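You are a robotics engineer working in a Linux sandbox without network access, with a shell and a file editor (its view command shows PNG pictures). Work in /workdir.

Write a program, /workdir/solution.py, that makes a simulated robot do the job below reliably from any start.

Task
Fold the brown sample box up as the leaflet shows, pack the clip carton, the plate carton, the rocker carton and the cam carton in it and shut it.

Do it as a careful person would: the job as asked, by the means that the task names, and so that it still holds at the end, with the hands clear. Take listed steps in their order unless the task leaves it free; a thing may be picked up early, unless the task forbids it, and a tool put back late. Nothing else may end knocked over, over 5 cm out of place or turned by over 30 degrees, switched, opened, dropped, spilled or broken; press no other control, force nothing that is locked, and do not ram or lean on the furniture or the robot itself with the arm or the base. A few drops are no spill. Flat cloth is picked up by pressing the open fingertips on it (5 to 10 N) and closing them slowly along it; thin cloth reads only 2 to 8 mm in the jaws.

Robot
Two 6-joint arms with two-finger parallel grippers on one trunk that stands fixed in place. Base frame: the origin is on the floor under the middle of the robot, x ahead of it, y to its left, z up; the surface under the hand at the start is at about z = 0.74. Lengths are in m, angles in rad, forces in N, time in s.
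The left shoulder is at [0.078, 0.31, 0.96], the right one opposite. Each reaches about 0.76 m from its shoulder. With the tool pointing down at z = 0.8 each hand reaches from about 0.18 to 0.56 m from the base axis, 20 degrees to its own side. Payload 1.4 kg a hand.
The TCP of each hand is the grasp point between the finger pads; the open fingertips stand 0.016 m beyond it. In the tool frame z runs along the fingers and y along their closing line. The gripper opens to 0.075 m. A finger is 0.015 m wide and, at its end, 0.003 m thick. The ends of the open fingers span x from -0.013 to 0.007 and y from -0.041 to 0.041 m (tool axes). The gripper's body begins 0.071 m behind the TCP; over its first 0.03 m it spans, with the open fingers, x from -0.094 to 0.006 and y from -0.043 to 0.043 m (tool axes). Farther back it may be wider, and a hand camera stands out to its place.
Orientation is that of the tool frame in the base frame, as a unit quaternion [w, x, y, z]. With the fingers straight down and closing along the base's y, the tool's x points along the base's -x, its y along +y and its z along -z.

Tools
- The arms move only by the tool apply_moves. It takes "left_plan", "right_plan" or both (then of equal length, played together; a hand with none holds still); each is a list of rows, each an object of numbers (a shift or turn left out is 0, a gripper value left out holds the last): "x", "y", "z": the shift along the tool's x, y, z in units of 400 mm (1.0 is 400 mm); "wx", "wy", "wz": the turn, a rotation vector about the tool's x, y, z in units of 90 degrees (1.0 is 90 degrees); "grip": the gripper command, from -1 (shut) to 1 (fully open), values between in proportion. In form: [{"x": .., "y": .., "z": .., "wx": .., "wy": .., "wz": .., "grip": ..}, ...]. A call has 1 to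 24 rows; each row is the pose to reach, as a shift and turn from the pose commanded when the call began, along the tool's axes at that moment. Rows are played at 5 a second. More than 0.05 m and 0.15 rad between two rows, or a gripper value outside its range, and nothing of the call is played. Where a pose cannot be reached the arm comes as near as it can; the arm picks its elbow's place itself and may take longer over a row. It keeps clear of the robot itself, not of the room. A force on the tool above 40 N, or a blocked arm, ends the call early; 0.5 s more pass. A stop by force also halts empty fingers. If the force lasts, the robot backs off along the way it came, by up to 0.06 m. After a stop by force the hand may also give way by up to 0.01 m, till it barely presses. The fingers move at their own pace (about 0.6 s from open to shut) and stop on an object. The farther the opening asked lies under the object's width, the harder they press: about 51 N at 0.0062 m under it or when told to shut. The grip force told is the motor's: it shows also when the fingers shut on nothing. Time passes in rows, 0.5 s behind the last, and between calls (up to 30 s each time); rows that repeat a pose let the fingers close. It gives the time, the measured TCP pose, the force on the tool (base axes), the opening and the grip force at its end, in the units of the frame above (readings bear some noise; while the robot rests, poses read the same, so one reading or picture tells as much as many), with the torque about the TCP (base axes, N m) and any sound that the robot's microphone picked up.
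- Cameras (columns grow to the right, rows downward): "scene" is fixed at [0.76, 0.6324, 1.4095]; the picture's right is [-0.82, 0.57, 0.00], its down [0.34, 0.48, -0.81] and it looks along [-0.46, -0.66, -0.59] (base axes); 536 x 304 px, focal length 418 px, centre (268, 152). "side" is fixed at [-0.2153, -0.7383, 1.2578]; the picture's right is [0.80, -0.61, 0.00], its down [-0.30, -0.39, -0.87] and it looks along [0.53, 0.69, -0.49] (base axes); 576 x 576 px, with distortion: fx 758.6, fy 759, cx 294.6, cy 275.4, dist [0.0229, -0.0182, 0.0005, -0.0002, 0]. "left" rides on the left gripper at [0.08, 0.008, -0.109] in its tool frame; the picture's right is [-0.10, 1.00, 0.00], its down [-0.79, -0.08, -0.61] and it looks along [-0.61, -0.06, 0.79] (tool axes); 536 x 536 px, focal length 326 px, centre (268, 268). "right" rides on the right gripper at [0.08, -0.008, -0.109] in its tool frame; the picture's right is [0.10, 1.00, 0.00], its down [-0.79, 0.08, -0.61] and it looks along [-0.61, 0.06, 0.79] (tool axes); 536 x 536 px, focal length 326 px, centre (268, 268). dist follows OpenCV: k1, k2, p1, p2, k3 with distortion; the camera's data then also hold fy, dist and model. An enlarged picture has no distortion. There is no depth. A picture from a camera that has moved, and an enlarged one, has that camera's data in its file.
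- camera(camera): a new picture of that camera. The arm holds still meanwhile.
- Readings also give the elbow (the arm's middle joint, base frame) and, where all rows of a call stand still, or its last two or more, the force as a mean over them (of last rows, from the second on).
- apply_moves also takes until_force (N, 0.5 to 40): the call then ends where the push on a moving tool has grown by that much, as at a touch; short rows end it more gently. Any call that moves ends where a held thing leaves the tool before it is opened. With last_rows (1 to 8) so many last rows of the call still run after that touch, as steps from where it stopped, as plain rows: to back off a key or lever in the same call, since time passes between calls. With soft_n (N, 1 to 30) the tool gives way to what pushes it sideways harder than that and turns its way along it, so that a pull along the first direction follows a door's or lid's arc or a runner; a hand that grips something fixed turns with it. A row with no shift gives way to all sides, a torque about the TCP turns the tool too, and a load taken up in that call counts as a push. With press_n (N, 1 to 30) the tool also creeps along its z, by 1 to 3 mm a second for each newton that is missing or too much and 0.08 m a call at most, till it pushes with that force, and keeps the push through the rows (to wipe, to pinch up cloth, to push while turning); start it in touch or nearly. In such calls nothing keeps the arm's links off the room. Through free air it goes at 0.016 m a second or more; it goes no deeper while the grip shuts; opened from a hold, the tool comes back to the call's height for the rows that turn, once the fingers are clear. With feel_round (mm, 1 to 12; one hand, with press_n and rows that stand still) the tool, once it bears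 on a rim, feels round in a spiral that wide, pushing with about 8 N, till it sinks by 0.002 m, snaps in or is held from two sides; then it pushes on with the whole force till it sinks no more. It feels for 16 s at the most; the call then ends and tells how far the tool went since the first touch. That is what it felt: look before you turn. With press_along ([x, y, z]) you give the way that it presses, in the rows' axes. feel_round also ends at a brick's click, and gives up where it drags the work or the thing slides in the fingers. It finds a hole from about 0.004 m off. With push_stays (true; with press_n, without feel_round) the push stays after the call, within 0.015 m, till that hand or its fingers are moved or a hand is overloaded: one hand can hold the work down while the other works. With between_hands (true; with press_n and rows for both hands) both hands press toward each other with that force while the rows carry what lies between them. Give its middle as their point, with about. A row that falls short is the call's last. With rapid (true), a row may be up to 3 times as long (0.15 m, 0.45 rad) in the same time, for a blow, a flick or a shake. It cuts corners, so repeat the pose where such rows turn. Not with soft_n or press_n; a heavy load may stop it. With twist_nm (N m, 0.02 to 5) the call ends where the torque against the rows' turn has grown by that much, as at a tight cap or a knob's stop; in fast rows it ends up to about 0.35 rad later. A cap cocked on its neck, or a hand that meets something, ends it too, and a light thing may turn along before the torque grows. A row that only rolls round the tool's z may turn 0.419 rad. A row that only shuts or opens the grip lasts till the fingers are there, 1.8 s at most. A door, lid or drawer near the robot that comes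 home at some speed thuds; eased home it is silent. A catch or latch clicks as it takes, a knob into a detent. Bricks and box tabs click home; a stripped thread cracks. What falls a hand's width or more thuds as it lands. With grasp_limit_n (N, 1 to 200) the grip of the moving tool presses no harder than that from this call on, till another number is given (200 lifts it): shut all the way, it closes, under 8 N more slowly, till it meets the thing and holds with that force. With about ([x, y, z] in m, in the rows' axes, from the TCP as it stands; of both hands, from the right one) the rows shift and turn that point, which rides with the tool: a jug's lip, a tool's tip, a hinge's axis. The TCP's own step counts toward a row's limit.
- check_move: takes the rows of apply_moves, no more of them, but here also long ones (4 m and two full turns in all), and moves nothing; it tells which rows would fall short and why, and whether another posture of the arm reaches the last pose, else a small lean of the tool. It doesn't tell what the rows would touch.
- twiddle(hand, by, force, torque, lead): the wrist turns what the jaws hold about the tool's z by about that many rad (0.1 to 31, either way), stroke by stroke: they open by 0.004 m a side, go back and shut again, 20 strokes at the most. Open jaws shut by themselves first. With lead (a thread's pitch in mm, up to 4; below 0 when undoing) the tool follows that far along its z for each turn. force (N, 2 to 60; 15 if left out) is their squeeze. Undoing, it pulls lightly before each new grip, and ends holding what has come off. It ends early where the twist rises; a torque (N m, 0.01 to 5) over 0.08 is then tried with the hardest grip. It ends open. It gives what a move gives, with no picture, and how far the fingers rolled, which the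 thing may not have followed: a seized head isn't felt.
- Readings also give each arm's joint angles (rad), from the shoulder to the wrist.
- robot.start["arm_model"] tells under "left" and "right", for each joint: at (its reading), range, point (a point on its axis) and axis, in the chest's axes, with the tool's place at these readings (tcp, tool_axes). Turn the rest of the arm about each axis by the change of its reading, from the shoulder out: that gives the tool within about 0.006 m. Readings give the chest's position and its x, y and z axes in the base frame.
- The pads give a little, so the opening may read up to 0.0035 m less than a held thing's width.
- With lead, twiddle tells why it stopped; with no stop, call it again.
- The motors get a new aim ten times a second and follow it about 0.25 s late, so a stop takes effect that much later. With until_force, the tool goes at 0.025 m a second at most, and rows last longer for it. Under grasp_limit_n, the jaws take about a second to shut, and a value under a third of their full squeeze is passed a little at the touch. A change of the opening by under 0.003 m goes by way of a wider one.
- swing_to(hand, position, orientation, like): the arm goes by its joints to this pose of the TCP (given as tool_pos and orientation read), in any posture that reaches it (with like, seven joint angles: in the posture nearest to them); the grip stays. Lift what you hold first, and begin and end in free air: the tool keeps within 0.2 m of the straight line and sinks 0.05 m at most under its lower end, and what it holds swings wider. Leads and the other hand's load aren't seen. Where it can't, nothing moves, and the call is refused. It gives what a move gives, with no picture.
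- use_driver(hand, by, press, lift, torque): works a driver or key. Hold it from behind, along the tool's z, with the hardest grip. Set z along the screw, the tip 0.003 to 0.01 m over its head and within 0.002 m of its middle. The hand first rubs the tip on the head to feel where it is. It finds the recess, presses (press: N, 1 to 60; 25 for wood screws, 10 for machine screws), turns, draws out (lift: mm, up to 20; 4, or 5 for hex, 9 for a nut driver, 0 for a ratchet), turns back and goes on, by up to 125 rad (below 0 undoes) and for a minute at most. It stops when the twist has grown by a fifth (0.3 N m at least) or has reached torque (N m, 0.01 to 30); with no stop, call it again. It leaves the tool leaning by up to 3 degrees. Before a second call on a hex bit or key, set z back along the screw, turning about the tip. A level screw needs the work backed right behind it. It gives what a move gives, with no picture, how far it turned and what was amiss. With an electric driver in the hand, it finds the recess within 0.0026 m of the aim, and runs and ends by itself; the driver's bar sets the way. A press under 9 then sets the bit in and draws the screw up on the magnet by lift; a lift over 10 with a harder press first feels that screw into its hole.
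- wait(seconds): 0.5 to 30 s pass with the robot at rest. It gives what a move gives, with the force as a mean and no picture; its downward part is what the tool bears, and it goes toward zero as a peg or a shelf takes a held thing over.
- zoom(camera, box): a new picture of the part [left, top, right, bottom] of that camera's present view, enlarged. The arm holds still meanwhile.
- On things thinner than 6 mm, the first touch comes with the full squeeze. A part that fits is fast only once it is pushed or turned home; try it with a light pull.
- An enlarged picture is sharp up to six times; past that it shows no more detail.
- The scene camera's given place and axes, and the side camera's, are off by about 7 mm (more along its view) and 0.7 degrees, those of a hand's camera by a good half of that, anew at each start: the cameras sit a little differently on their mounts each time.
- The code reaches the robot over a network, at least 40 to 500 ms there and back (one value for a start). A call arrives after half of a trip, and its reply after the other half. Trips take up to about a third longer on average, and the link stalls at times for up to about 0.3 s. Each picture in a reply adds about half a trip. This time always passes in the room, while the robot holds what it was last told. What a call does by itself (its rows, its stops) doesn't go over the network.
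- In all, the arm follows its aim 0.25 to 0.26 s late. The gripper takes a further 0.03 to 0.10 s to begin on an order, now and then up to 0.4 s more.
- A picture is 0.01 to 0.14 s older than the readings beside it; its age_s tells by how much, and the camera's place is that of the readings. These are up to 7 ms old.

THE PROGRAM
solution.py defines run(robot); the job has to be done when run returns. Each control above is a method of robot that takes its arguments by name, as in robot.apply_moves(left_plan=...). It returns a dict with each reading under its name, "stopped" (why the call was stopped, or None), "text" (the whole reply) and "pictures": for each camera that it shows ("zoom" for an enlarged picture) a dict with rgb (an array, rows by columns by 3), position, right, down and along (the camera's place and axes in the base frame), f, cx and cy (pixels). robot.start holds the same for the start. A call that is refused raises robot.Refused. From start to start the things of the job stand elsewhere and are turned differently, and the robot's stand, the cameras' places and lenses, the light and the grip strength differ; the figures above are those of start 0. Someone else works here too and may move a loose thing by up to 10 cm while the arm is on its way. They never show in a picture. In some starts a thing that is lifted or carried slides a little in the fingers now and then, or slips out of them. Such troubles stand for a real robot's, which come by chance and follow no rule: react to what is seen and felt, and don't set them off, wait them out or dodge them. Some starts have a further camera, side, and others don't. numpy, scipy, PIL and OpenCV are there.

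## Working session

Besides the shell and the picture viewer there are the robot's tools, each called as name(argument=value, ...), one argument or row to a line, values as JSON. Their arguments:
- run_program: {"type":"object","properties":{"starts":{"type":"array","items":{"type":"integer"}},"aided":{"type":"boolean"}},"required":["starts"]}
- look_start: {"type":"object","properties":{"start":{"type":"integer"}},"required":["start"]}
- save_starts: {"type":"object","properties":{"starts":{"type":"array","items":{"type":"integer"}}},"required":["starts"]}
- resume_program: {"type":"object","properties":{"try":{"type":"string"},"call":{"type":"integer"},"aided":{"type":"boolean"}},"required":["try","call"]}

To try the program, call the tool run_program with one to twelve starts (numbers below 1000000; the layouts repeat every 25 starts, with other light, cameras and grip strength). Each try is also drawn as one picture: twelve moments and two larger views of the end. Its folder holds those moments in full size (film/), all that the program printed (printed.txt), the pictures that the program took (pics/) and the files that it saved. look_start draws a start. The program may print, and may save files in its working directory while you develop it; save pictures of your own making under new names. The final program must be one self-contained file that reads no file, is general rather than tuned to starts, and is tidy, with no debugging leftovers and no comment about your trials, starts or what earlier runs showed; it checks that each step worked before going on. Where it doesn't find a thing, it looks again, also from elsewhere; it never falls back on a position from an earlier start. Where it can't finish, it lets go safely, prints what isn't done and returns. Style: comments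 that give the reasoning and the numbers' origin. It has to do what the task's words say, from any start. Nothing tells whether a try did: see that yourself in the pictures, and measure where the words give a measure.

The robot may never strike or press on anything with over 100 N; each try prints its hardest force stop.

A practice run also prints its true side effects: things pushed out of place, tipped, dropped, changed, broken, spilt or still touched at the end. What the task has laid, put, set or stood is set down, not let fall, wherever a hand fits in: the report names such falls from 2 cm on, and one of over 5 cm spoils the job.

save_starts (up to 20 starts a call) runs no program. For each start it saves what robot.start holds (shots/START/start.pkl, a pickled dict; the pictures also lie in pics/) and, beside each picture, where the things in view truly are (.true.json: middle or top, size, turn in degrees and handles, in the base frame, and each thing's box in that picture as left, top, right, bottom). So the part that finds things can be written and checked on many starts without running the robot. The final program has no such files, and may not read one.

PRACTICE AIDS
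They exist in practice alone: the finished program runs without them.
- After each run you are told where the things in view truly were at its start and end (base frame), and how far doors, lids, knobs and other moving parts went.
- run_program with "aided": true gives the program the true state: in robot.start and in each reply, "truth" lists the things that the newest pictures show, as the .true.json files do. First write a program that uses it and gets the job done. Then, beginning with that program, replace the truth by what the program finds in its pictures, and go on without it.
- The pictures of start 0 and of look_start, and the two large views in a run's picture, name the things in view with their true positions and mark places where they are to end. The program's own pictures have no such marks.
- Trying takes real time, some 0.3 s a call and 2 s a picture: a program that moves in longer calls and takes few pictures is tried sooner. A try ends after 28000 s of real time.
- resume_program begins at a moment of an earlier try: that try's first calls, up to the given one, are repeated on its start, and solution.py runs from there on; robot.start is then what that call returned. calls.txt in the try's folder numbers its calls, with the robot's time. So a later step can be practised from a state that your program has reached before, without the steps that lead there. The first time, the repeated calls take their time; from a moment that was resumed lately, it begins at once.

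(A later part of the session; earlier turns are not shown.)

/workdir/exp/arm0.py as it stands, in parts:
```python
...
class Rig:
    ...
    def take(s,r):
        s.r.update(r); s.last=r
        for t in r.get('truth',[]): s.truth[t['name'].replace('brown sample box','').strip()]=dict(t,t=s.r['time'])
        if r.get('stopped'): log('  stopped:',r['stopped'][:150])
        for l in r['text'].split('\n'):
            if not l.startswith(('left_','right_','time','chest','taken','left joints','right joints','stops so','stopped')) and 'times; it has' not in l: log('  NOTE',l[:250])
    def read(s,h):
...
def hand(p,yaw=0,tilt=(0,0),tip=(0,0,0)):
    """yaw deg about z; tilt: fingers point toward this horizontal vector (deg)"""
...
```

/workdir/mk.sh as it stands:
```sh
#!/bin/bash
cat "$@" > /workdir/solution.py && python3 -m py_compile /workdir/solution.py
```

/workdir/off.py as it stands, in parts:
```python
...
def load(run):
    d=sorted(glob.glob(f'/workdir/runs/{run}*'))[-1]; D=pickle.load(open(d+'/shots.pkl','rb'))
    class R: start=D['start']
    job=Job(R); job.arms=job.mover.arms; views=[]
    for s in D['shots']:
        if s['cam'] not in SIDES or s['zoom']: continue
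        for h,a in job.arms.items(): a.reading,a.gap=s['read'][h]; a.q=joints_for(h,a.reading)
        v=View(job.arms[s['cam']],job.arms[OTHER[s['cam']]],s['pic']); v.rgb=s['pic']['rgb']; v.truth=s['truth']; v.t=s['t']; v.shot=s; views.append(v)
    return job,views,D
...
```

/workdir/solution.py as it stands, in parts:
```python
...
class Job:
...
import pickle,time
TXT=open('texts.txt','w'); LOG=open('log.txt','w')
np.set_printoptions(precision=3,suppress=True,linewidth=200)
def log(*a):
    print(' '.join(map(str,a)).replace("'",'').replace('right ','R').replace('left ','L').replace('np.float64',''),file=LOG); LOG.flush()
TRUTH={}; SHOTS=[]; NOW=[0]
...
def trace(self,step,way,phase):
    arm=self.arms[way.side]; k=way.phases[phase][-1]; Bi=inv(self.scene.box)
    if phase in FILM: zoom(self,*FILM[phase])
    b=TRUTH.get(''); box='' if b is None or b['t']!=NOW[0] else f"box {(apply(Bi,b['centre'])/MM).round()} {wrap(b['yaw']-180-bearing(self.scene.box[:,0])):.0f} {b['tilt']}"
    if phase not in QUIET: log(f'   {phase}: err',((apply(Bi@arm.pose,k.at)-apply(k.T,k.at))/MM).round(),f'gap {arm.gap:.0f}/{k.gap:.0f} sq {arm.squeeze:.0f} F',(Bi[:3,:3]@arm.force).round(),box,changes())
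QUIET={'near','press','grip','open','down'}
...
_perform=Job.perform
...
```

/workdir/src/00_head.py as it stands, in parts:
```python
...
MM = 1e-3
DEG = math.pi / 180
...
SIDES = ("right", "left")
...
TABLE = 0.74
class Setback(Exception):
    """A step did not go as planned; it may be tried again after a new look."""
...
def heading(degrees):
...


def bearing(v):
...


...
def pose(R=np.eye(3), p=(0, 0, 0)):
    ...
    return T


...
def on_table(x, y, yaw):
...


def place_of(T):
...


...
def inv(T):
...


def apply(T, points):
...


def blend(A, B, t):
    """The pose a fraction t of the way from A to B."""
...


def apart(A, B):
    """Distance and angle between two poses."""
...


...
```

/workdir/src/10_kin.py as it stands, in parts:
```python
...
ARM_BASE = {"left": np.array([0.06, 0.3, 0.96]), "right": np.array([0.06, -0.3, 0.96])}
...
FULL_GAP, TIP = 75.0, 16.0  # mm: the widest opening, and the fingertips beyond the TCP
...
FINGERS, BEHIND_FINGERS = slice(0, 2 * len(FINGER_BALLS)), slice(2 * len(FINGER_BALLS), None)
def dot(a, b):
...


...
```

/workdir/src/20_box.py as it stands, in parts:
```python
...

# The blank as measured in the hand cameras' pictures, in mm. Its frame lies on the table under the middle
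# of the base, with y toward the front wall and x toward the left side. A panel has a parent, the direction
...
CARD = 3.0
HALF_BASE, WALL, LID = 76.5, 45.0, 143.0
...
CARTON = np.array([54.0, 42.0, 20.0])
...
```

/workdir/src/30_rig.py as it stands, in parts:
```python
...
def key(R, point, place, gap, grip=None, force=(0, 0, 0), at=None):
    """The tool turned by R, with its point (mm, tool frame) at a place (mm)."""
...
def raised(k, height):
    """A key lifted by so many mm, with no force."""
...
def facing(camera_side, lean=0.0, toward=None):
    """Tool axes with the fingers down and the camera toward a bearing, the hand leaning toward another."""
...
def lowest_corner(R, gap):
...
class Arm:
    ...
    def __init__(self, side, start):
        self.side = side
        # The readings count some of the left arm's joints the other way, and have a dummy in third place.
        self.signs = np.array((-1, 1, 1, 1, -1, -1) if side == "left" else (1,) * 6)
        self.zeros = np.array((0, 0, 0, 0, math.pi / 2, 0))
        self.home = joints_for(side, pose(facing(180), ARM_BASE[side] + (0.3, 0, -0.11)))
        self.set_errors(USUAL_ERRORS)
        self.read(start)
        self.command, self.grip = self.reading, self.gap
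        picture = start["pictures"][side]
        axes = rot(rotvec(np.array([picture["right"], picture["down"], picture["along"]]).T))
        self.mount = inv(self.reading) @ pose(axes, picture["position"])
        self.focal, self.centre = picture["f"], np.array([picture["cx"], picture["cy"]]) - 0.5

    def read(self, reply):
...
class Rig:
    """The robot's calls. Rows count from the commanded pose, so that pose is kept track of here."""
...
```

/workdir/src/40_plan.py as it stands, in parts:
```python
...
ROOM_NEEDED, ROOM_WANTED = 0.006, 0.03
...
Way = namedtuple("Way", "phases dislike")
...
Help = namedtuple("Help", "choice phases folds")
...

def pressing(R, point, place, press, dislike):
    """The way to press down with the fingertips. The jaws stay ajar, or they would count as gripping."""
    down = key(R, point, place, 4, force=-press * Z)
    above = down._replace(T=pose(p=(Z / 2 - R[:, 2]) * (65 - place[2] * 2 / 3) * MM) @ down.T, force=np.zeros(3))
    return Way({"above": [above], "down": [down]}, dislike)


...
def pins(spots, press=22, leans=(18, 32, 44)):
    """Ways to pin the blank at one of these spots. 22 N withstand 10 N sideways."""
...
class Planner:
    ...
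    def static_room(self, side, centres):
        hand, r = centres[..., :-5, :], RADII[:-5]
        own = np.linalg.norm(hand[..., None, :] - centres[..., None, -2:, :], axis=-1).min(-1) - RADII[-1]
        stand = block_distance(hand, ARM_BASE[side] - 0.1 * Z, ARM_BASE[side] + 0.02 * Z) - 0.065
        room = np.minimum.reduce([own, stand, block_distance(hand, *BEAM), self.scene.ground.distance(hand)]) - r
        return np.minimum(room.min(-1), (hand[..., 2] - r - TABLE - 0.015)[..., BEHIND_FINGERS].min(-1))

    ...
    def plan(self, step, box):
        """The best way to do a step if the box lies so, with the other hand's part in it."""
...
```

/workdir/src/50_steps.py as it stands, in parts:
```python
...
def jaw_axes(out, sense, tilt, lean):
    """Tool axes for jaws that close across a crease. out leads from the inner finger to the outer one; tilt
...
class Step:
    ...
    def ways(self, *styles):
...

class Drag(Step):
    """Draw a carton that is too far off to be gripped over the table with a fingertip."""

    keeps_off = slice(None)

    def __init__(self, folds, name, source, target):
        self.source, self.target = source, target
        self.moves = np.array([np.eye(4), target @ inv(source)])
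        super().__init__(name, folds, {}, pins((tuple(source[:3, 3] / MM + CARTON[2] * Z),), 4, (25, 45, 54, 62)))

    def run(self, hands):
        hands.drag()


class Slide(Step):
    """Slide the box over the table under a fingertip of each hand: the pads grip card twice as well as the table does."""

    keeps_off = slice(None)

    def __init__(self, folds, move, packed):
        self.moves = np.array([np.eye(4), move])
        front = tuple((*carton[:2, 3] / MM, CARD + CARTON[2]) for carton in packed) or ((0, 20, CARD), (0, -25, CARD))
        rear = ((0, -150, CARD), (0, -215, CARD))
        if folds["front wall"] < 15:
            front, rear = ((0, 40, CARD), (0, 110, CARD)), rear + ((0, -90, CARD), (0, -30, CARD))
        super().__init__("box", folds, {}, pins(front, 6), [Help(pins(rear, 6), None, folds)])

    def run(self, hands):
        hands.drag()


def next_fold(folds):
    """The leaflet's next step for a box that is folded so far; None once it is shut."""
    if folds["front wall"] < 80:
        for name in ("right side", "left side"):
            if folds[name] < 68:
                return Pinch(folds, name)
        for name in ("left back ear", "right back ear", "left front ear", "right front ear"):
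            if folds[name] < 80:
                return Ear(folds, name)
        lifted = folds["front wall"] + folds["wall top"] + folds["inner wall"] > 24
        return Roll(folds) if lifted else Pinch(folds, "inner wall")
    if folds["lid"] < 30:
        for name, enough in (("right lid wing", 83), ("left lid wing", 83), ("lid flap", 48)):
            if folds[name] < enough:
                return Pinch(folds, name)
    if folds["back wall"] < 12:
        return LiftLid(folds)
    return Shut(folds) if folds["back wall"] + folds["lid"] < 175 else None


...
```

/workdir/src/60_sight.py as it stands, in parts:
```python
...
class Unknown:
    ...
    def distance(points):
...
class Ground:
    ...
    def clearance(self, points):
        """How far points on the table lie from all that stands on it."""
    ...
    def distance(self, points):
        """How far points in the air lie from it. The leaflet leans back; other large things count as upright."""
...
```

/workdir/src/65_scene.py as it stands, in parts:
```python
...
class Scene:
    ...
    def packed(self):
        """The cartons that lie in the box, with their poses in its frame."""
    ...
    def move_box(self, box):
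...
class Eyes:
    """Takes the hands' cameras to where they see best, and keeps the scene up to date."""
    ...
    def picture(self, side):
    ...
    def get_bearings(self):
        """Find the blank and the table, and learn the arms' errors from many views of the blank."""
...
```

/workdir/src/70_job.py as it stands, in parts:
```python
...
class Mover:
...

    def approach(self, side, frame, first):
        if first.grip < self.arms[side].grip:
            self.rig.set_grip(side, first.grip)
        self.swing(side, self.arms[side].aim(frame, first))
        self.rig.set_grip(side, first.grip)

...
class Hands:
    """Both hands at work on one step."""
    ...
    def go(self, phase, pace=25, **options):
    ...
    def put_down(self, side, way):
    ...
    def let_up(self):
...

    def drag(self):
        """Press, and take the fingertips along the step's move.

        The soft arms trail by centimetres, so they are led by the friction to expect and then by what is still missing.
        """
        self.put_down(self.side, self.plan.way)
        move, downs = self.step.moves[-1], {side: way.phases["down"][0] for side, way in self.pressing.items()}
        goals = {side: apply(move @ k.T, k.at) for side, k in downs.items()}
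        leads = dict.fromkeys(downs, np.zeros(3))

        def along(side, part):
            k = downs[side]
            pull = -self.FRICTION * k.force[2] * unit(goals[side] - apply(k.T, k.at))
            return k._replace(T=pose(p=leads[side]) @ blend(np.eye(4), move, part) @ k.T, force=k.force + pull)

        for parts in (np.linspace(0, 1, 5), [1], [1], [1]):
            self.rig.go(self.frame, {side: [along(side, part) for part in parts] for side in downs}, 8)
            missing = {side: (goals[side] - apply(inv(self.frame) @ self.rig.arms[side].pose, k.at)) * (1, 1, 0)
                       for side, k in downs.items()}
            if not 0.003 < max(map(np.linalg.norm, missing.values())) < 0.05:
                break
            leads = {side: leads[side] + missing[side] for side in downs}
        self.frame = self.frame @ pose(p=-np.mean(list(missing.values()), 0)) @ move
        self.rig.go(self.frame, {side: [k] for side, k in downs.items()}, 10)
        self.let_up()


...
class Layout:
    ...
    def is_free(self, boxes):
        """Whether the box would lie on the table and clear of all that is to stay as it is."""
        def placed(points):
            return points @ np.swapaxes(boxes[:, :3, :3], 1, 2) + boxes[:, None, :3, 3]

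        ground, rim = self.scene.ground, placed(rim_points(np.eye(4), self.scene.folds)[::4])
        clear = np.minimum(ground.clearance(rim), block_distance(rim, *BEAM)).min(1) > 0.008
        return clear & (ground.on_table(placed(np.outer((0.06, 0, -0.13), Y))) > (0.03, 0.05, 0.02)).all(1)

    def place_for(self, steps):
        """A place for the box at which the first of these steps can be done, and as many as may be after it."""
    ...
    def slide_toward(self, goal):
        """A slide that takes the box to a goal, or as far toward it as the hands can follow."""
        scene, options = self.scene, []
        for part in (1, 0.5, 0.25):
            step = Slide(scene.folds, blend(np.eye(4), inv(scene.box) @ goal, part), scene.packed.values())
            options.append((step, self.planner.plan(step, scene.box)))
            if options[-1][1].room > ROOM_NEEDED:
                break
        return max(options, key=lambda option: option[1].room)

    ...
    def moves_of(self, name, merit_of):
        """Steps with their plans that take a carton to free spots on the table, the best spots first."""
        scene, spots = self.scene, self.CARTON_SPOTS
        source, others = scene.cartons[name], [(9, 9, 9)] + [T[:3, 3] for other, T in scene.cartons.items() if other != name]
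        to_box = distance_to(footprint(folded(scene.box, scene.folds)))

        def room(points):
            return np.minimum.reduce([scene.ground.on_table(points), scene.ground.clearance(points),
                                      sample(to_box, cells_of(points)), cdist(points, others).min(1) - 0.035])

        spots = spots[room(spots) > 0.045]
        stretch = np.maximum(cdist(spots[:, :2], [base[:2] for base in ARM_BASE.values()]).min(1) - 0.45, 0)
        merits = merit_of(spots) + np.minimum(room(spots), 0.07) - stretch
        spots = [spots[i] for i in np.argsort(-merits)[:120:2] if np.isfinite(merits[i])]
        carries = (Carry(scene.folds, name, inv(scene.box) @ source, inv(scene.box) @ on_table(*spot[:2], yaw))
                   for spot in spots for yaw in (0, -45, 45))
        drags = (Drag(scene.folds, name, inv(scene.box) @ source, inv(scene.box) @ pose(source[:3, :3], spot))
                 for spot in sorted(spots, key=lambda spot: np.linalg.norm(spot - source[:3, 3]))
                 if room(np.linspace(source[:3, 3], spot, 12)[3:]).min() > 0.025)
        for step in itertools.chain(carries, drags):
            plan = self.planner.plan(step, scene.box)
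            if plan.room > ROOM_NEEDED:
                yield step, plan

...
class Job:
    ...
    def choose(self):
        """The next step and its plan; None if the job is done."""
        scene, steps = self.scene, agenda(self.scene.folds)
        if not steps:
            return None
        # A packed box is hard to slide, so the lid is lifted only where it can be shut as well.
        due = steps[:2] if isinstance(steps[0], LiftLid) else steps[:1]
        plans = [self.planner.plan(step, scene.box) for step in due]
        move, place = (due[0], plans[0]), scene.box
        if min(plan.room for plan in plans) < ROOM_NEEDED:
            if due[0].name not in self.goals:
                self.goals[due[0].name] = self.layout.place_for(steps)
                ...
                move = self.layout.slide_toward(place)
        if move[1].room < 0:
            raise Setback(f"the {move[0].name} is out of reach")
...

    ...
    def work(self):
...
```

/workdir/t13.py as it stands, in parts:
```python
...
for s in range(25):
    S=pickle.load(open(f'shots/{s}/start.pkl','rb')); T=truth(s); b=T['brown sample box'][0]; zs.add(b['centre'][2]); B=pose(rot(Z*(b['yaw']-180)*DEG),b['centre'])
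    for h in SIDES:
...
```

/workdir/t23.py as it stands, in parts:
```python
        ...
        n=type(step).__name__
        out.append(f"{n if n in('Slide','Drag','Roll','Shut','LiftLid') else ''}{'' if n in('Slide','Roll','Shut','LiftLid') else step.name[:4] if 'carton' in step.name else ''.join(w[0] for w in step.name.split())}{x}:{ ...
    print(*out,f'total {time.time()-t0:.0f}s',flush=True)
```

```bash
cd /workdir && python3 - <<'EOF'
s=open('src/50_steps.py').read()
a=s.index("class Drag(Step):"); b=s.index("def next_fold")
s=s[:a]+'''class Drag(Step):
    """Draw a carton that is too far off to be gripped over the table, with the hand stretched out on its side."""

    keeps_off = slice(None)

    def __init__(self, folds, name, source, target, box):
        self.source, self.target, self.box = source, target, box
        self.moves = np.array([np.eye(4), target @ inv(source)])
        super().__init__(name, folds, {}, self.ways(SIDES, (-12, 0, 12), (-105, -85, -65, 65, 85, 105), (35, 48, 55, 60, 64)))

    def way(self, side, aside, camera_side, lean):
        home = bearing(apply(inv(self.box), ARM_BASE[side]) - self.source[:3, 3])
        R = facing(home + aside + camera_side, lean, home + aside)
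        # Pressed much farther ahead of its middle, the carton would tip up.
        return pressing(R, lowest_corner(R, 4), self.source[:3, 3] / MM + CARTON[2] * Z + 5 * heading(home), 4, lean * 1e-4, Z)

    def run(self, hands):
        hands.drag()


class Slide(Step):
    """Slide the blank over the table under a fingertip of each hand: the pads grip card twice as well as the table does."""

    keeps_off = slice(None)

    def __init__(self, folds, move):
        self.moves = np.array([np.eye(4), move])
        front, rear = ((40, 110), (-30, -90, -150, -215)) if folds["front wall"] < 15 else ((20, -25), (-150, -215))
        front, rear = (pins(tuple((0, y, CARD) for y in ys), 6) for ys in (front, rear))
        super().__init__("box", folds, {}, front, [Help(rear, None, folds)])

    def run(self, hands):
        hands.drag()


class Shift(Step):
    """Slide the locked tray over the table, held by one of its walls."""

    def __init__(self, folds, move):
        self.moves = np.array([np.eye(4), move])
        super().__init__("box", folds, {}, self.ways((Y, X, -X), (-35, 0, 35), (1, -1), (0, 15, 30)))

    def way(self, out, along, sense, lean):
        place = (HALF_BASE - 4 * out[1]) * out + along * np.cross(Z, out) + 27 * Z
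        wide, shut = (key(jaw_axes(out, sense, 0, lean), (0, 0, TIP), place, *gap) for gap in ((32,), (3 + 7 * out[1], 0)))
        return Way({"above": [raised(wide, 60)], "down": [wide], "grip": [shut] * 3, "leave": [wide, raised(wide, 60)]},
                   lean * 2e-4 + 0.02 * abs(out[0]))

    def run(self, hands):
        hands.go("down", 15)
        hands.go("grip", 6, grasp_limit_n=20)
        hands.take_along({hands.side: hands.plan.way.phases["grip"][0]})
        hands.go("leave", 10)


'''+s[b:]
open('src/50_steps.py','w').write(s)
s=open('src/40_plan.py').read()
s=s.replace("def pressing(R, point, place, press, dislike):","def pressing(R, point, place, press, dislike, coming_from=None):").replace('''    above = down._replace(T=pose(p=(Z / 2 - R[:, 2]) * (65''','''    coming_from = Z / 2 - R[:, 2] if coming_from is None else coming_from
    above = down._replace(T=pose(p=coming_from * (65''')
s=s.replace("(hand[..., 2] - r - TABLE - 0.015)[..., BEHIND_FINGERS]","(hand[..., 2] - r - TABLE - 0.01)[..., BEHIND_FINGERS]")
open('src/40_plan.py','w').write(s)
s=open('src/70_job.py').read()
a=s.index("    def drag(self):"); b=s.index("        goals = {side")
s=s[:a]+'''    def drag(self):
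        self.put_down(self.side, self.plan.way)
        self.take_along({side: way.phases["down"][0] for side, way in self.pressing.items()})
        self.let_up()

    def take_along(self, downs):
        """Keep to these keys while their frame makes the step's move.

        The soft arms trail by centimetres, so they are led by the friction to expect and then by what is still missing.
        """
        move = self.step.moves[-1]
'''+s[b:]
s=s.replace('''for side, k in downs.items()}, 10)
        self.let_up()
''','''for side, k in downs.items()}, 10)
''')
s=s.replace("step = Slide(scene.folds, blend(np.eye(4), inv(scene.box) @ goal, part), scene.packed.values())","kind = Shift if scene.folds[\"front wall\"] > 80 else Slide\n            step = kind(scene.folds, blend(np.eye(4), inv(scene.box) @ goal, part))")
s=s.replace("pose(source[:3, :3], spot))\n","pose(source[:3, :3], spot), scene.box)\n")
s=s.replace("np.minimum(ground.clearance(rim), block_distance","np.minimum(ground.distance(rim), block_distance")
a=s.index("        # A packed box is hard"); b=s.index("        if move[1].room < 0:")
s=s[:a]+'''        move = steps[0], self.planner.plan(steps[0], scene.box)
        if move[1].room < ROOM_NEEDED:
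            if steps[0].name not in self.goals:
                self.goals[steps[0].name] = self.layout.place_for(steps)
            place = self.goals[steps[0].name]
            if np.dot(apart(place, scene.box), (1, 0.1)) > 0.008 or move[1].room < 0:
                move = self.layout.slide_toward(place)
'''+s[b:]
open('src/70_job.py','w').write(s)
EOF
sed -i "s/n in('Slide','Drag','Roll'/n in('Slide','Shift','Drag','Roll'/; s/n in('Slide','Roll'/n in('Slide','Shift','Roll'/" t23.py
timeout 570 python3 t23.py 4 16 | cut -c150- & timeout 570 python3 t23.py 22 18 | cut -c250-; wait
```

```text
rfe:l32 Slide(0.42 -0.06 -30):l32[4s] iw:l57 iw:l57 Roll:l9 Shift(0.44 -0.03 -30):r23[3s] rlw:r16 rlw:r23 rlw:r29 llw:r30 llw:r36 llw:r40 lf:r35 lf:r39 lf:r43 Shift(0.38 -0.06 -10):l24 LiftLid:r21 platIN:l13 rockIN:l36 cam IN:l6 Dragclip(0.60 -0.08):r18 clipIN:r15 Shut:r18 total 22s
:r31 rbe:r19 lfe:r15 rfe:l23 iw:l14 iw:l29 plat(0.42 0.18):l13[12s] Slide(0.38 -0.09 -40):l32 Roll:l14 Shift(0.48 0.06 -40):l54[4s] rlw:r33 rlw:r40 rlw:r46 llw:r6 llw:r10 llw:r18 lf:r34 lf:r39 lf:r40 Shift(0.36 -0.00 -40):l54[5s] LiftLid:r16 Shift(0.36 0.03 10):r31 platIN:l14 cam IN:l14 clipIN:l24 Dragrock(0.54 -0.04):l34[3s] rock(0.24 -0.02):l7 rockIN:l19 Shut:r15 total 37s
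w:r49 iw:r49 Roll:l14 Shift(0.48 0.06 -40):l54[4s] rlw:r18 rlw:r25 rlw:r31 llw:r7 llw:r12 llw:r20 lf:r15 lf:r21 lf:r26 Shift(0.36 -0.00 -40):l54[5s] LiftLid:r22 Shift(0.36 -0.00 -0):r40 rockIN:l14 cam IN:l38 clipIN:l37 platIN:l14 Shut:r15 total 27s
ck(0.48 -0.12):l27 Slide(0.44 0.06 -40):l27 iw:l55 iw:l26 plat(0.60 0.22):l13[9s] cam (0.54 -0.06):r7 Slide(0.36 -0.06 -40):l30 Roll:l14 Shift(0.46 0.03 -40):l58[5s] rlw:r19 rlw:r26 rlw:r32 llw:r20 llw:r25 llw:r25 lf:r9 lf:r15 lf:r20 Shift(0.38 -0.03 -40):l58[5s] LiftLid:r20 Shift(0.30 -0.00 10):r31 rockIN:r27 cam IN:r16 clipIN:l28 platIN:l16 Shut:r16 total 41s
```

```bash
cd /workdir && cat > exp/dev.py <<'EOF'
import pickle,time,traceback
TXT=open('texts.txt','w'); LOG=open('log.txt','w'); PK=open('shots.pkl','wb')
np.set_printoptions(precision=3,suppress=True,linewidth=200)
def log(*a):
    print(' '.join(map(str,a)).replace("'",'').replace('right ','R').replace('left ','L').replace('np.float64','').replace(' carton','').replace('. ',' ').replace('.]',']'),file=LOG); LOG.flush()
TRUTH={}; NOW=[0]; CALLS=[0]; TAG=['']; JOB=[]
_call=Rig.call
def take(r):
    NOW[0]=r.get('time',NOW[0])
    for t in r.get('truth',[]): TRUTH[t['name'].replace('brown sample box','').strip()]=dict(t,t=NOW[0])
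def dump(**d): pickle.dump(d,PK); PK.flush()
def state(): s=JOB[0].scene; return dict(box=s.box,folds=dict(s.folds),cartons=dict(s.cartons))
def call(self,name,**a):
    CALLS[0]+=1; r=_call(self,name,**a); take(r)
    print(CALLS[0],name,r['text'],file=TXT,flush=True)
    for l in r['text'].split('\n'):
        if not l.startswith(('left_','right_','time','chest','taken','left joints','right joints','stops so')) and 'times; it has' not in l: log('  NOTE',l[:160])
    if r.get('pictures') and a['camera'] in SIDES:
        dump(kind='shot',cam=a['camera'],pic=r['pictures'][a['camera']],read={h:(x.q,x.gap) for h,x in self.arms.items()},truth=dict(TRUTH),t=NOW[0],tag=TAG[0],call=CALLS[0],**state())
    return r
Rig.call=call
def angles(age=0): return {k:v['now'] for k,v in TRUTH.items() if 'now' in v and v['t']>=NOW[0]-age}
def true_box():
    b=TRUTH['']; return on_table(*b['centre'][:2],b['yaw']-180)
SEEN={}
def changes(A,SEEN=SEEN,tol=2.5):
    d={k:round(v) for k,v in A.items() if abs(v-SEEN.get(k,0))>tol}; SEEN.update(d); return d
FIXED={}
def zoom(job,cam,at=(0,0,30),size=0.35):
    rig=job.mover.rig
    if cam not in FIXED: FIXED[cam]=rig.call('camera',camera=cam)['pictures'][cam]
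    c=FIXED[cam]; p=apply(job.scene.box,np.array(at)*MM)
    d=np.array([c['right'],c['down'],c['along']])@(p-c['position']); u,v=c['cx']+c['f']*d[0]/d[2],c['cy']+c['f']*d[1]/d[2]
    H,W=c['rgb'].shape[:2]; b=min(H/2,c['f']*size/2/d[2]); a=b*W/H
    u=np.clip(u,a,W-a); v=np.clip(v,b,H-b)
    rig.call('zoom',camera=cam,box=[int(u-a),int(v-b),int(u+a),int(v+b)])
FILM={}; PHASE=['']
def ints(v): return ','.join(str(int(round(x))) for x in v)
def state_of(h,side,k):
    arm=h.rig.arms[side]; Bi=inv(h.frame)
    return f'err {ints((apply(Bi@arm.pose,k.at)-apply(k.T,k.at))/MM)} gap {arm.gap:.0f}/{k.gap:.0f} sq {arm.squeeze:.0f} F {ints(Bi[:3,:3]@arm.force)}'
_go=Hands.go
def go(self,phase,*a,**k):
    PHASE[0]=phase; _go(self,phase,*a,**k); more=''
    f=FILM.get(type(self.step).__name__+'.'+phase)
    if f: zoom(JOB[0],*f); more=changes(angles(),PHASE_SEEN)
    log(f'    {phase}:',state_of(self,self.side,self.plan.way.phases[phase][-1]),more)
Hands.go=go; PHASE_SEEN={}
def describe(w):
    R=list(w.phases.values())[1][0].T; return f'cam {bearing(R[:,0]):.0f} lean {math.acos(-R[2,2]*.99999)/DEG:.0f}>{bearing(-R[:,2]):.0f} x{R[0,3]/MM:.0f}'
def pl(T): return ints(place_of(T)*(1000,1000,1))
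_attempt=Job.attempt; _perform=Hands.perform
def perform(self):
    PHASE[0]='approach'
    try: _perform(self)
    except Setback as e: log('  SETBACK',PHASE[0],str(e)[:90]); raise
Hands.perform=perform
def attempt(self,step,plan):
    to=self.scene.box@step.moves[-1] if step.name=='box' else self.scene.box@step.target if hasattr(step,'target') else None
    log(f'#{CALLS[0]} {type(step).__name__} {step.name} {plan.side[0]}{plan.room/MM:.0f}',describe(plan.way),'|',*map(describe,plan.helps),'' if to is None else 'to '+pl(to))
    dump(kind='step',type=type(step).__name__,name=step.name,result=step.result,call=CALLS[0],**state()); TAG[0]=step.name
    _attempt(self,step,plan); s=self.scene
    log('  =>',pl(s.cartons[step.name]) if step.name in s.cartons else pl(s.box),changes(s.folds),extra(self))
def extra(job): return ''
Job.attempt=attempt
_bearings=Eyes.get_bearings
def bearings(self):
    _bearings(self); dump(kind='cal',errors={h:a.errors for h,a in self.arms.items()},ground=vars(self.scene.ground),**state()); log('box',pl(self.scene.box),{n:pl(c) for n,c in self.scene.cartons.items()})
    if '' in TRUTH: GAUGE[0]=pose(p=self.scene.box[:3,3]-true_box()[:3,3])
Eyes.get_bearings=bearings; GAUGE=[np.eye(4)]
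def main(job): job.eyes.get_bearings(); job.work(); log('DONE')
def run(robot):
    take(robot.start); job=Job(robot); JOB.append(job); dump(kind='start',start=robot.start); t=time.time()
    try: main(job)
    except Setback as e: log('GAVE UP',e)
    except Exception: log(traceback.format_exc())
    log(f'end {NOW[0]:.0f}s real {time.time()-t:.0f}s calls {CALLS[0]}')
EOF
cat > exp/aid.py <<'EOF'
def track(self,views,name,earlier):
    if len(angles(15))<14: self.mover.rig.call('camera',camera='scene')
    self.scene.move_box(GAUGE[0]@true_box()); self.scene.folds.update(angles(15))
def confirm(self,side,name):
    TAG[0]='confirm '+name; self.picture(side); TAG[0]=name
Eyes.track=track; Eyes.confirm=confirm
COUNT={}
_attempt2=Job.attempt
def attempt2(self,step,plan):
    k=(type(step).__name__,step.name); COUNT[k]=COUNT.get(k,0)+1
    if COUNT[k]>{'Pinch':6,'Slide':9,'Shift':8,'Carry':5,'Shut':1,'Roll':1}.get(k[0],3): raise Setback(f'too many {k}')
    _attempt2(self,step,plan)
Job.attempt=attempt2
EOF
./mk.sh src/*.py exp/dev.py exp/aid.py; df -h /workdir | tail -1
```

```text
/dev/vda        252G  2.9G   79G   4% /
```

run_program(
  starts=[11,5,6,22],
  aided=true,
)

```text
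start 11: the program ran to its end; ended at 922 s after 529 calls; force stops 0; side effects: none; picture: runs/055_start11/film.png
truly, at the start (base frame, m): brown sample box middle [0.326, -0.135, 0.741], turned 179.0 degrees; clip carton middle [0.424, 0.205, 0.75], turned -6.0 degrees; brown sample box inside top [0.326, -0.136, 0.743], turned 179.0 degrees; plate carton middle [0.568, 0.138, 0.75], turned 155.0 degrees; rocker carton middle [0.296, 0.133, 0.75], turned -175.0 degrees; cam carton middle [0.393, 0.101, 0.75], turned -72.0 degrees; brown sample box right front ear middle [0.228, -0.032, 0.741], turned to -0.0 degrees (shut 90.0, open 0.0); rocker middle [0.405, 0.303, 0.747], turned -84.0 degrees; brown sample box front wall middle [0.327, -0.035, 0.741], turned to -0.0 degrees (shut 90.0, open 0.0); brown sample box wall top middle [0.328, -0.01, 0.741], turned to -0.0 degrees (shut 90.0, open 0.0); dimmer knob middle [0.33, 0.35, 0.747], turned -90.0 degrees; brown sample box right side middle [0.227, -0.134, 0.741], turned to 0.0 degrees (shut 90.0, open 0.0); brown sample box inner wall middle [0.328, 0.016, 0.741], turned to 0.0 degrees (shut 90.0, open 0.0); rocker middle [0.405, 0.359, 0.747], turned -94.0 degrees; lamp lens middle [0.33, 0.41, 0.746], turned -90.0 degrees; rocker middle [0.405, 0.415, 0.747], turned -87.0 degrees
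truly, at the end (base frame, m): brown sample box middle [0.401, -0.18, 0.741], turned 180.0 degrees; clip carton middle [0.424, 0.205, 0.75], turned -6.0 degrees; brown sample box inside top [0.401, -0.181, 0.743], turned 180.0 degrees; plate carton middle [0.568, 0.138, 0.75], turned 155.0 degrees; rocker carton middle [0.296, 0.133, 0.75], turned -175.0 degrees; cam carton middle [0.393, 0.101, 0.75], turned -72.0 degrees; brown sample box right side middle [0.318, -0.179, 0.763], turned to 73.9 degrees (shut 90.0, open 0.0); brown sample box right back ear middle [0.342, -0.252, 0.77], turned to 92.1 degrees (shut 90.0, open 0.0); brown sample box right front ear middle [0.346, -0.107, 0.771], turned to 91.5 degrees (shut 90.0, open 0.0); brown sample box inner wall middle [0.401, -0.064, 0.799], turned to 42.8 degrees (shut 90.0, open 0.0); brown sample box wall top middle [0.401, -0.068, 0.775], turned to 2.1 degrees (shut 90.0, open 0.0); brown sample box back wall middle [0.4, -0.279, 0.741], turned to 0.0 degrees (shut 90.0, open 0.0); brown sample box front wall middle [0.401, -0.086, 0.757], turned to 42.9 degrees (shut 90.0, open 0.0); brown sample box right lid wing middle [0.311, -0.375, 0.742], turned to 0.2 degrees (shut 90.0, open 0.0); brown sample box left back ear middle [0.459, -0.255, 0.77], turned to 85.5 degrees (shut 90.0, open 0.0); brown sample box left front ear middle [0.457, -0.111, 0.771], turned to 99.1 degrees (shut 90.0, open 0.0)
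truly, parts that move: brown sample box right front ear turns from 90 (shut) to 0 (open) degrees: -0 at the start, -1.3 to 172 on the way, 91.5 at the end; brown sample box front wall turns from 90 (shut) to 0 (open) degrees: -0 at the start, -0.5 to 94.7 on the way, 42.9 at the end; brown sample box wall top turns from 90 (shut) to 0 (open) degrees: -0 at the start, -0.5 to 16.3 on the way, 2.1 at the end; brown sample box right side turns from 90 (shut) to 0 (open) degrees: 0 at the start, 0 to 117.8 on the way, 73.9 at the end; brown sample box inner wall turns from 90 (shut) to 0 (open) degrees: 0 at the start, 0 to 99.5 on the way, 42.8 at the end; brown sample box left front ear turns from 90 (shut) to 0 (open) degrees: -0 at the start, -0.8 to 172 on the way, 99.1 at the end; brown sample box right back ear turns from 90 (shut) to 0 (open) degrees: 0 at the start, -1.4 to 172 on the way, 92.1 at the end; brown sample box left side turns from 90 (shut) to 0 (open) degrees: 0 at the start, 0 to 125.9 on the way, 73.9 at the end
left front ear: stopped in row 8 (left hand): the held thing left the tool; the commanded pose is now the measured one
inner wall: stopped in row 6 (right hand): the held thing left the tool; the commanded pose is now the measured one

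start 5: the program ran to its end; ended at 588 s after 324 calls; force stops 0; side effects: none; picture: runs/055_start5/film.png
truly, at the start (base frame, m): brown sample box middle [0.428, -0.076, 0.741], turned 110.0 degrees; clip carton middle [0.644, 0.016, 0.75], turned -5.0 degrees; brown sample box inside top [0.427, -0.076, 0.743], turned 110.0 degrees; plate carton middle [0.539, 0.096, 0.75], turned -9.0 degrees; rocker carton middle [0.707, 0.223, 0.75], turned 46.0 degrees; cam carton middle [0.605, 0.178, 0.75], turned -88.0 degrees; brown sample box back wall middle [0.335, -0.11, 0.741], turned to -0.0 degrees (shut 90.0, open 0.0); brown sample box right back ear middle [0.301, -0.017, 0.741], turned to 0.0 degrees (shut 90.0, open 0.0); brown sample box lid middle [0.247, -0.143, 0.741], turned to -0.0 degrees (shut 90.0, open 0.0); brown sample box right lid wing middle [0.213, -0.061, 0.741], turned to 0.0 degrees (shut 90.0, open 0.0); brown sample box right side middle [0.394, 0.017, 0.741], turned to 0.0 degrees (shut 90.0, open 0.0); brown sample box left back ear middle [0.37, -0.203, 0.741], turned to 0.0 degrees (shut 90.0, open 0.0); brown sample box left lid wing middle [0.276, -0.228, 0.741], turned to 0.0 degrees (shut 90.0, open 0.0); brown sample box left side middle [0.463, -0.169, 0.741], turned to -0.0 degrees (shut 90.0, open 0.0); brown sample box lid flap middle [0.163, -0.174, 0.741], turned to 0.0 degrees (shut 90.0, open 0.0); brown sample box front wall middle [0.521, -0.041, 0.741], turned to -0.0 degrees (shut 90.0, open 0.0)
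truly, at the end (base frame, m): brown sample box middle [0.425, -0.076, 0.742], turned 113.0 degrees; clip carton middle [0.644, 0.016, 0.75], turned -5.0 degrees; brown sample box inside top [0.423, -0.076, 0.743], turned 113.0 degrees; plate carton middle [0.539, 0.096, 0.75], turned -9.0 degrees; rocker carton middle [0.707, 0.223, 0.75], turned 46.0 degrees; cam carton middle [0.605, 0.178, 0.75], turned -88.0 degrees; brown sample box left back ear middle [0.38, -0.16, 0.771], turned to 87.6 degrees (shut 90.0, open 0.0); brown sample box left lid wing middle [0.28, -0.235, 0.742], turned to 0.0 degrees (shut 90.0, open 0.0); brown sample box right front ear middle [0.485, 0.042, 0.763], turned to -0.4 degrees (shut 90.0, open 0.0); brown sample box lid middle [0.247, -0.152, 0.741], turned to -0.0 degrees (shut 90.0, open 0.0); brown sample box left side middle [0.458, -0.153, 0.763], turned to 71.1 degrees (shut 90.0, open 0.0); brown sample box back wall middle [0.334, -0.115, 0.741], turned to 0.0 degrees (shut 90.0, open 0.0); brown sample box right side middle [0.392, 0.001, 0.763], turned to 71.0 degrees (shut 90.0, open 0.0); brown sample box lid flap middle [0.165, -0.188, 0.741], turned to 0.0 degrees (shut 90.0, open 0.0); brown sample box front wall middle [0.516, -0.036, 0.742], turned to -0.0 degrees (shut 90.0, open 0.0); brown sample box wall top middle [0.54, -0.026, 0.742], turned to -0.0 degrees (shut 90.0, open 0.0)
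truly, parts that move: brown sample box back wall turns from 90 (shut) to 0 (open) degrees: -0 at the start, -0.2 to 0.2 on the way, 0 at the end; brown sample box right back ear turns from 90 (shut) to 0 (open) degrees: 0 at the start, -0.5 to 0.3 on the way, -0.4 at the end; brown sample box lid turns from 90 (shut) to 0 (open) degrees: -0 at the start, -0.1 to 0.1 on the way, -0 at the end; brown sample box right lid wing turns from 90 (shut) to 0 (open) degrees: 0 at the start, 0 to 0 on the way, 0 at the end; brown sample box right side turns from 90 (shut) to 0 (open) degrees: 0 at the start, 0 to 117.5 on the way, 71 at the end; brown sample box left back ear turns from 90 (shut) to 0 (open) degrees: 0 at the start, -1.3 to 172 on the way, 87.6 at the end; brown sample box left lid wing turns from 90 (shut) to 0 (open) degrees: 0 at the start, 0 to 0 on the way, 0 at the end; brown sample box left side turns from 90 (shut) to 0 (open) degrees: -0 at the start, -0 to 117.6 on the way, 71.1 at the end
right back ear: swing_to was refused: it found no way there; nothing moved
right back ear: swing_to was refused: it found no way there; nothing moved
right back ear: swing_to was refused: it found no way there; nothing moved

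start 6: the program ran to its end; ended at 635 s after 348 calls; force stops 1, the hardest at 40 N; side effects: none; picture: runs/055_start6/film.png
truly, at the start (base frame, m): brown sample box middle [0.474, -0.226, 0.741], turned 176.0 degrees; clip carton middle [0.486, 0.207, 0.75], turned -140.0 degrees; brown sample box inside top [0.473, -0.228, 0.743], turned 176.0 degrees; plate carton middle [0.382, 0.039, 0.75], turned 161.0 degrees; rocker carton middle [0.537, 0.082, 0.75], turned 108.0 degrees; cam carton middle [0.512, 0.0, 0.75], turned -116.0 degrees; brown sample box right side middle [0.375, -0.219, 0.741], turned to 0.0 degrees (shut 90.0, open 0.0); brown sample box right front ear middle [0.383, -0.117, 0.741], turned to -0.0 degrees (shut 90.0, open 0.0); cap nut middle [0.365, 0.41, 0.748], turned -90.0 degrees; module grid middle [0.37, 0.58, 0.744], turned -89.0 degrees; lamp lens middle [0.43, 0.41, 0.746], turned -90.0 degrees; back box middle [0.485, 0.58, 0.774], turned -90.0 degrees; brown sample box front wall middle [0.481, -0.127, 0.741], turned to -0.0 degrees (shut 90.0, open 0.0); cap nut middle [0.365, 0.35, 0.748], turned -90.0 degrees; brown sample box wall top middle [0.483, -0.101, 0.741], turned to -0.0 degrees (shut 90.0, open 0.0); brown sample box right back ear middle [0.367, -0.317, 0.741], turned to 0.0 degrees (shut 90.0, open 0.0)
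truly, at the end (base frame, m): brown sample box middle [0.393, -0.127, 0.741], turned -172.0 degrees; clip carton middle [0.486, 0.207, 0.75], turned -140.0 degrees; brown sample box inside top [0.394, -0.129, 0.743], turned -172.0 degrees; plate carton middle [0.337, 0.279, 0.75], turned -179.0 degrees; rocker carton middle [0.537, 0.082, 0.75], turned 108.0 degrees; cam carton middle [0.377, 0.177, 0.75], turned -180.0 degrees; brown sample box lid middle [0.419, -0.319, 0.741], turned to -0.0 degrees (shut 90.0, open 0.0); brown sample box left lid wing middle [0.508, -0.31, 0.742], turned to 0.5 degrees (shut 90.0, open 0.0); brown sample box lid flap middle [0.431, -0.407, 0.742], turned to 0.1 degrees (shut 90.0, open 0.0); brown sample box left back ear middle [0.466, -0.199, 0.771], turned to 73.2 degrees (shut 90.0, open 0.0); brown sample box back wall middle [0.407, -0.225, 0.741], turned to 0.0 degrees (shut 90.0, open 0.0); brown sample box right lid wing middle [0.331, -0.333, 0.742], turned to 1.3 degrees (shut 90.0, open 0.0); brown sample box right back ear middle [0.324, -0.236, 0.763], turned to -0.1 degrees (shut 90.0, open 0.0); brown sample box right front ear middle [0.297, -0.037, 0.763], turned to -0.0 degrees (shut 90.0, open 0.0); brown sample box left side middle [0.478, -0.116, 0.763], turned to 68.4 degrees (shut 90.0, open 0.0); brown sample box inner wall middle [0.373, 0.022, 0.742], turned to 0.4 degrees (shut 90.0, open 0.0)
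truly, parts that move: brown sample box right side turns from 90 (shut) to 0 (open) degrees: 0 at the start, 0 to 117 on the way, 71.1 at the end; brown sample box right front ear turns from 90 (shut) to 0 (open) degrees: -0 at the start, -0.1 to -0 on the way, -0 at the end; brown sample box front wall turns from 90 (shut) to 0 (open) degrees: -0 at the start, -1.4 to 1.1 on the way, 0.2 at the end; brown sample box wall top turns from 90 (shut) to 0 (open) degrees: -0 at the start, -0.5 to 0.5 on the way, 0.2 at the end; brown sample box right back ear turns from 90 (shut) to 0 (open) degrees: 0 at the start, -0.1 to 0.1 on the way, -0.1 at the end; brown sample box lid flap turns from 90 (shut) to 0 (open) degrees: 0 at the start, 0 to 0.1 on the way, 0.1 at the end; brown sample box right lid wing turns from 90 (shut) to 0 (open) degrees: 0 at the start, 0 to 1.4 on the way, 1.3 at the end; brown sample box inner wall turns from 90 (shut) to 0 (open) degrees: 0 at the start, 0 to 0.7 on the way, 0.4 at the end
left side: stopped in row 6 (right hand): the arm was blocked (hand on something outside); the commanded pose is now the measured one
left side: stopped in row 6 (right hand): the force on the tool passed its limit at 40 N (the readings are from after the stop); the commanded pose is now the measured one

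start 22: the program ran to its end; ended at 714 s after 415 calls; force stops 0; side effects: none; picture: runs/055_start22/film.png
truly, at the start (base frame, m): brown sample box middle [0.259, -0.196, 0.741], turned 143.0 degrees; clip carton middle [0.58, 0.009, 0.75], turned 39.0 degrees; brown sample box inside top [0.258, -0.197, 0.743], turned 143.0 degrees; plate carton middle [0.534, 0.145, 0.75], turned 163.0 degrees; rocker carton middle [0.461, 0.028, 0.75], turned -7.0 degrees; cam carton middle [0.389, 0.122, 0.75], turned 11.0 degrees; leaflet middle [0.476, -0.288, 0.873], turned -131.0 degrees; brown sample box left side middle [0.339, -0.255, 0.741], turned to 0.0 degrees (shut 90.0, open 0.0); brown sample box left front ear middle [0.399, -0.173, 0.741], turned to -0.0 degrees (shut 90.0, open 0.0); brown sample box front wall middle [0.318, -0.116, 0.741], turned to -0.0 degrees (shut 90.0, open 0.0); brown sample box left back ear middle [0.28, -0.334, 0.741], turned to 0.0 degrees (shut 90.0, open 0.0); brown sample box wall top middle [0.334, -0.095, 0.741], turned to -0.0 degrees (shut 90.0, open 0.0); brown sample box back wall middle [0.2, -0.275, 0.741], turned to -0.0 degrees (shut 90.0, open 0.0); brown sample box inner wall middle [0.349, -0.075, 0.741], turned to 0.0 degrees (shut 90.0, open 0.0); brown sample box right side middle [0.18, -0.137, 0.741], turned to 0.0 degrees (shut 90.0, open 0.0); brown sample box right front ear middle [0.24, -0.055, 0.741], turned to -0.0 degrees (shut 90.0, open 0.0)
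truly, at the end (base frame, m): brown sample box middle [0.397, 0.035, 0.742], turned 149.0 degrees; clip carton middle [0.52, 0.282, 0.75], turned 0.0 degrees; brown sample box inside top [0.396, 0.034, 0.743], turned 149.0 degrees; plate carton middle [0.578, 0.341, 0.75], turned 179.0 degrees; rocker carton middle [0.537, 0.203, 0.75], turned 0.0 degrees; cam carton middle [0.26, -0.3, 0.75], turned -180.0 degrees; brown sample box left back ear middle [0.41, -0.061, 0.771], turned to 85.4 degrees (shut 90.0, open 0.0); brown sample box right back ear middle [0.299, -0.006, 0.769], turned to 60.2 degrees (shut 90.0, open 0.0); brown sample box right front ear middle [0.379, 0.165, 0.764], turned to -0.4 degrees (shut 90.0, open 0.0); brown sample box left side middle [0.469, -0.009, 0.763], turned to 69.4 degrees (shut 90.0, open 0.0); brown sample box back wall middle [0.345, -0.05, 0.742], turned to 0.2 degrees (shut 90.0, open 0.0); brown sample box right side middle [0.326, 0.078, 0.763], turned to 72.9 degrees (shut 90.0, open 0.0); brown sample box lid middle [0.296, -0.13, 0.741], turned to 0.0 degrees (shut 90.0, open 0.0); brown sample box inner wall middle [0.475, 0.164, 0.741], turned to 0.6 degrees (shut 90.0, open 0.0); brown sample box wall top middle [0.462, 0.142, 0.742], turned to 0.0 degrees (shut 90.0, open 0.0); brown sample box left lid wing middle [0.371, -0.179, 0.742], turned to 0.1 degrees (shut 90.0, open 0.0)
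truly, parts that move: brown sample box left side turns from 90 (shut) to 0 (open) degrees: 0 at the start, 0 to 112.5 on the way, 69.4 at the end; brown sample box left front ear turns from 90 (shut) to 0 (open) degrees: -0 at the start, -0.3 to 0.8 on the way, -0.2 at the end; brown sample box front wall turns from 90 (shut) to 0 (open) degrees: -0 at the start, -1.5 to 0.4 on the way, -0.8 at the end; brown sample box left back ear turns from 90 (shut) to 0 (open) degrees: 0 at the start, 0 to 168.4 on the way, 85.4 at the end; brown sample box wall top turns from 90 (shut) to 0 (open) degrees: -0 at the start, -0.4 to 0.5 on the way, 0 at the end; brown sample box back wall turns from 90 (shut) to 0 (open) degrees: -0 at the start, -0.1 to 0.3 on the way, 0.2 at the end; brown sample box inner wall turns from 90 (shut) to 0 (open) degrees: 0 at the start, 0 to 0.8 on the way, 0.6 at the end; brown sample box right side turns from 90 (shut) to 0 (open) degrees: 0 at the start, 0 to 116.1 on the way, 72.9 at the end
```

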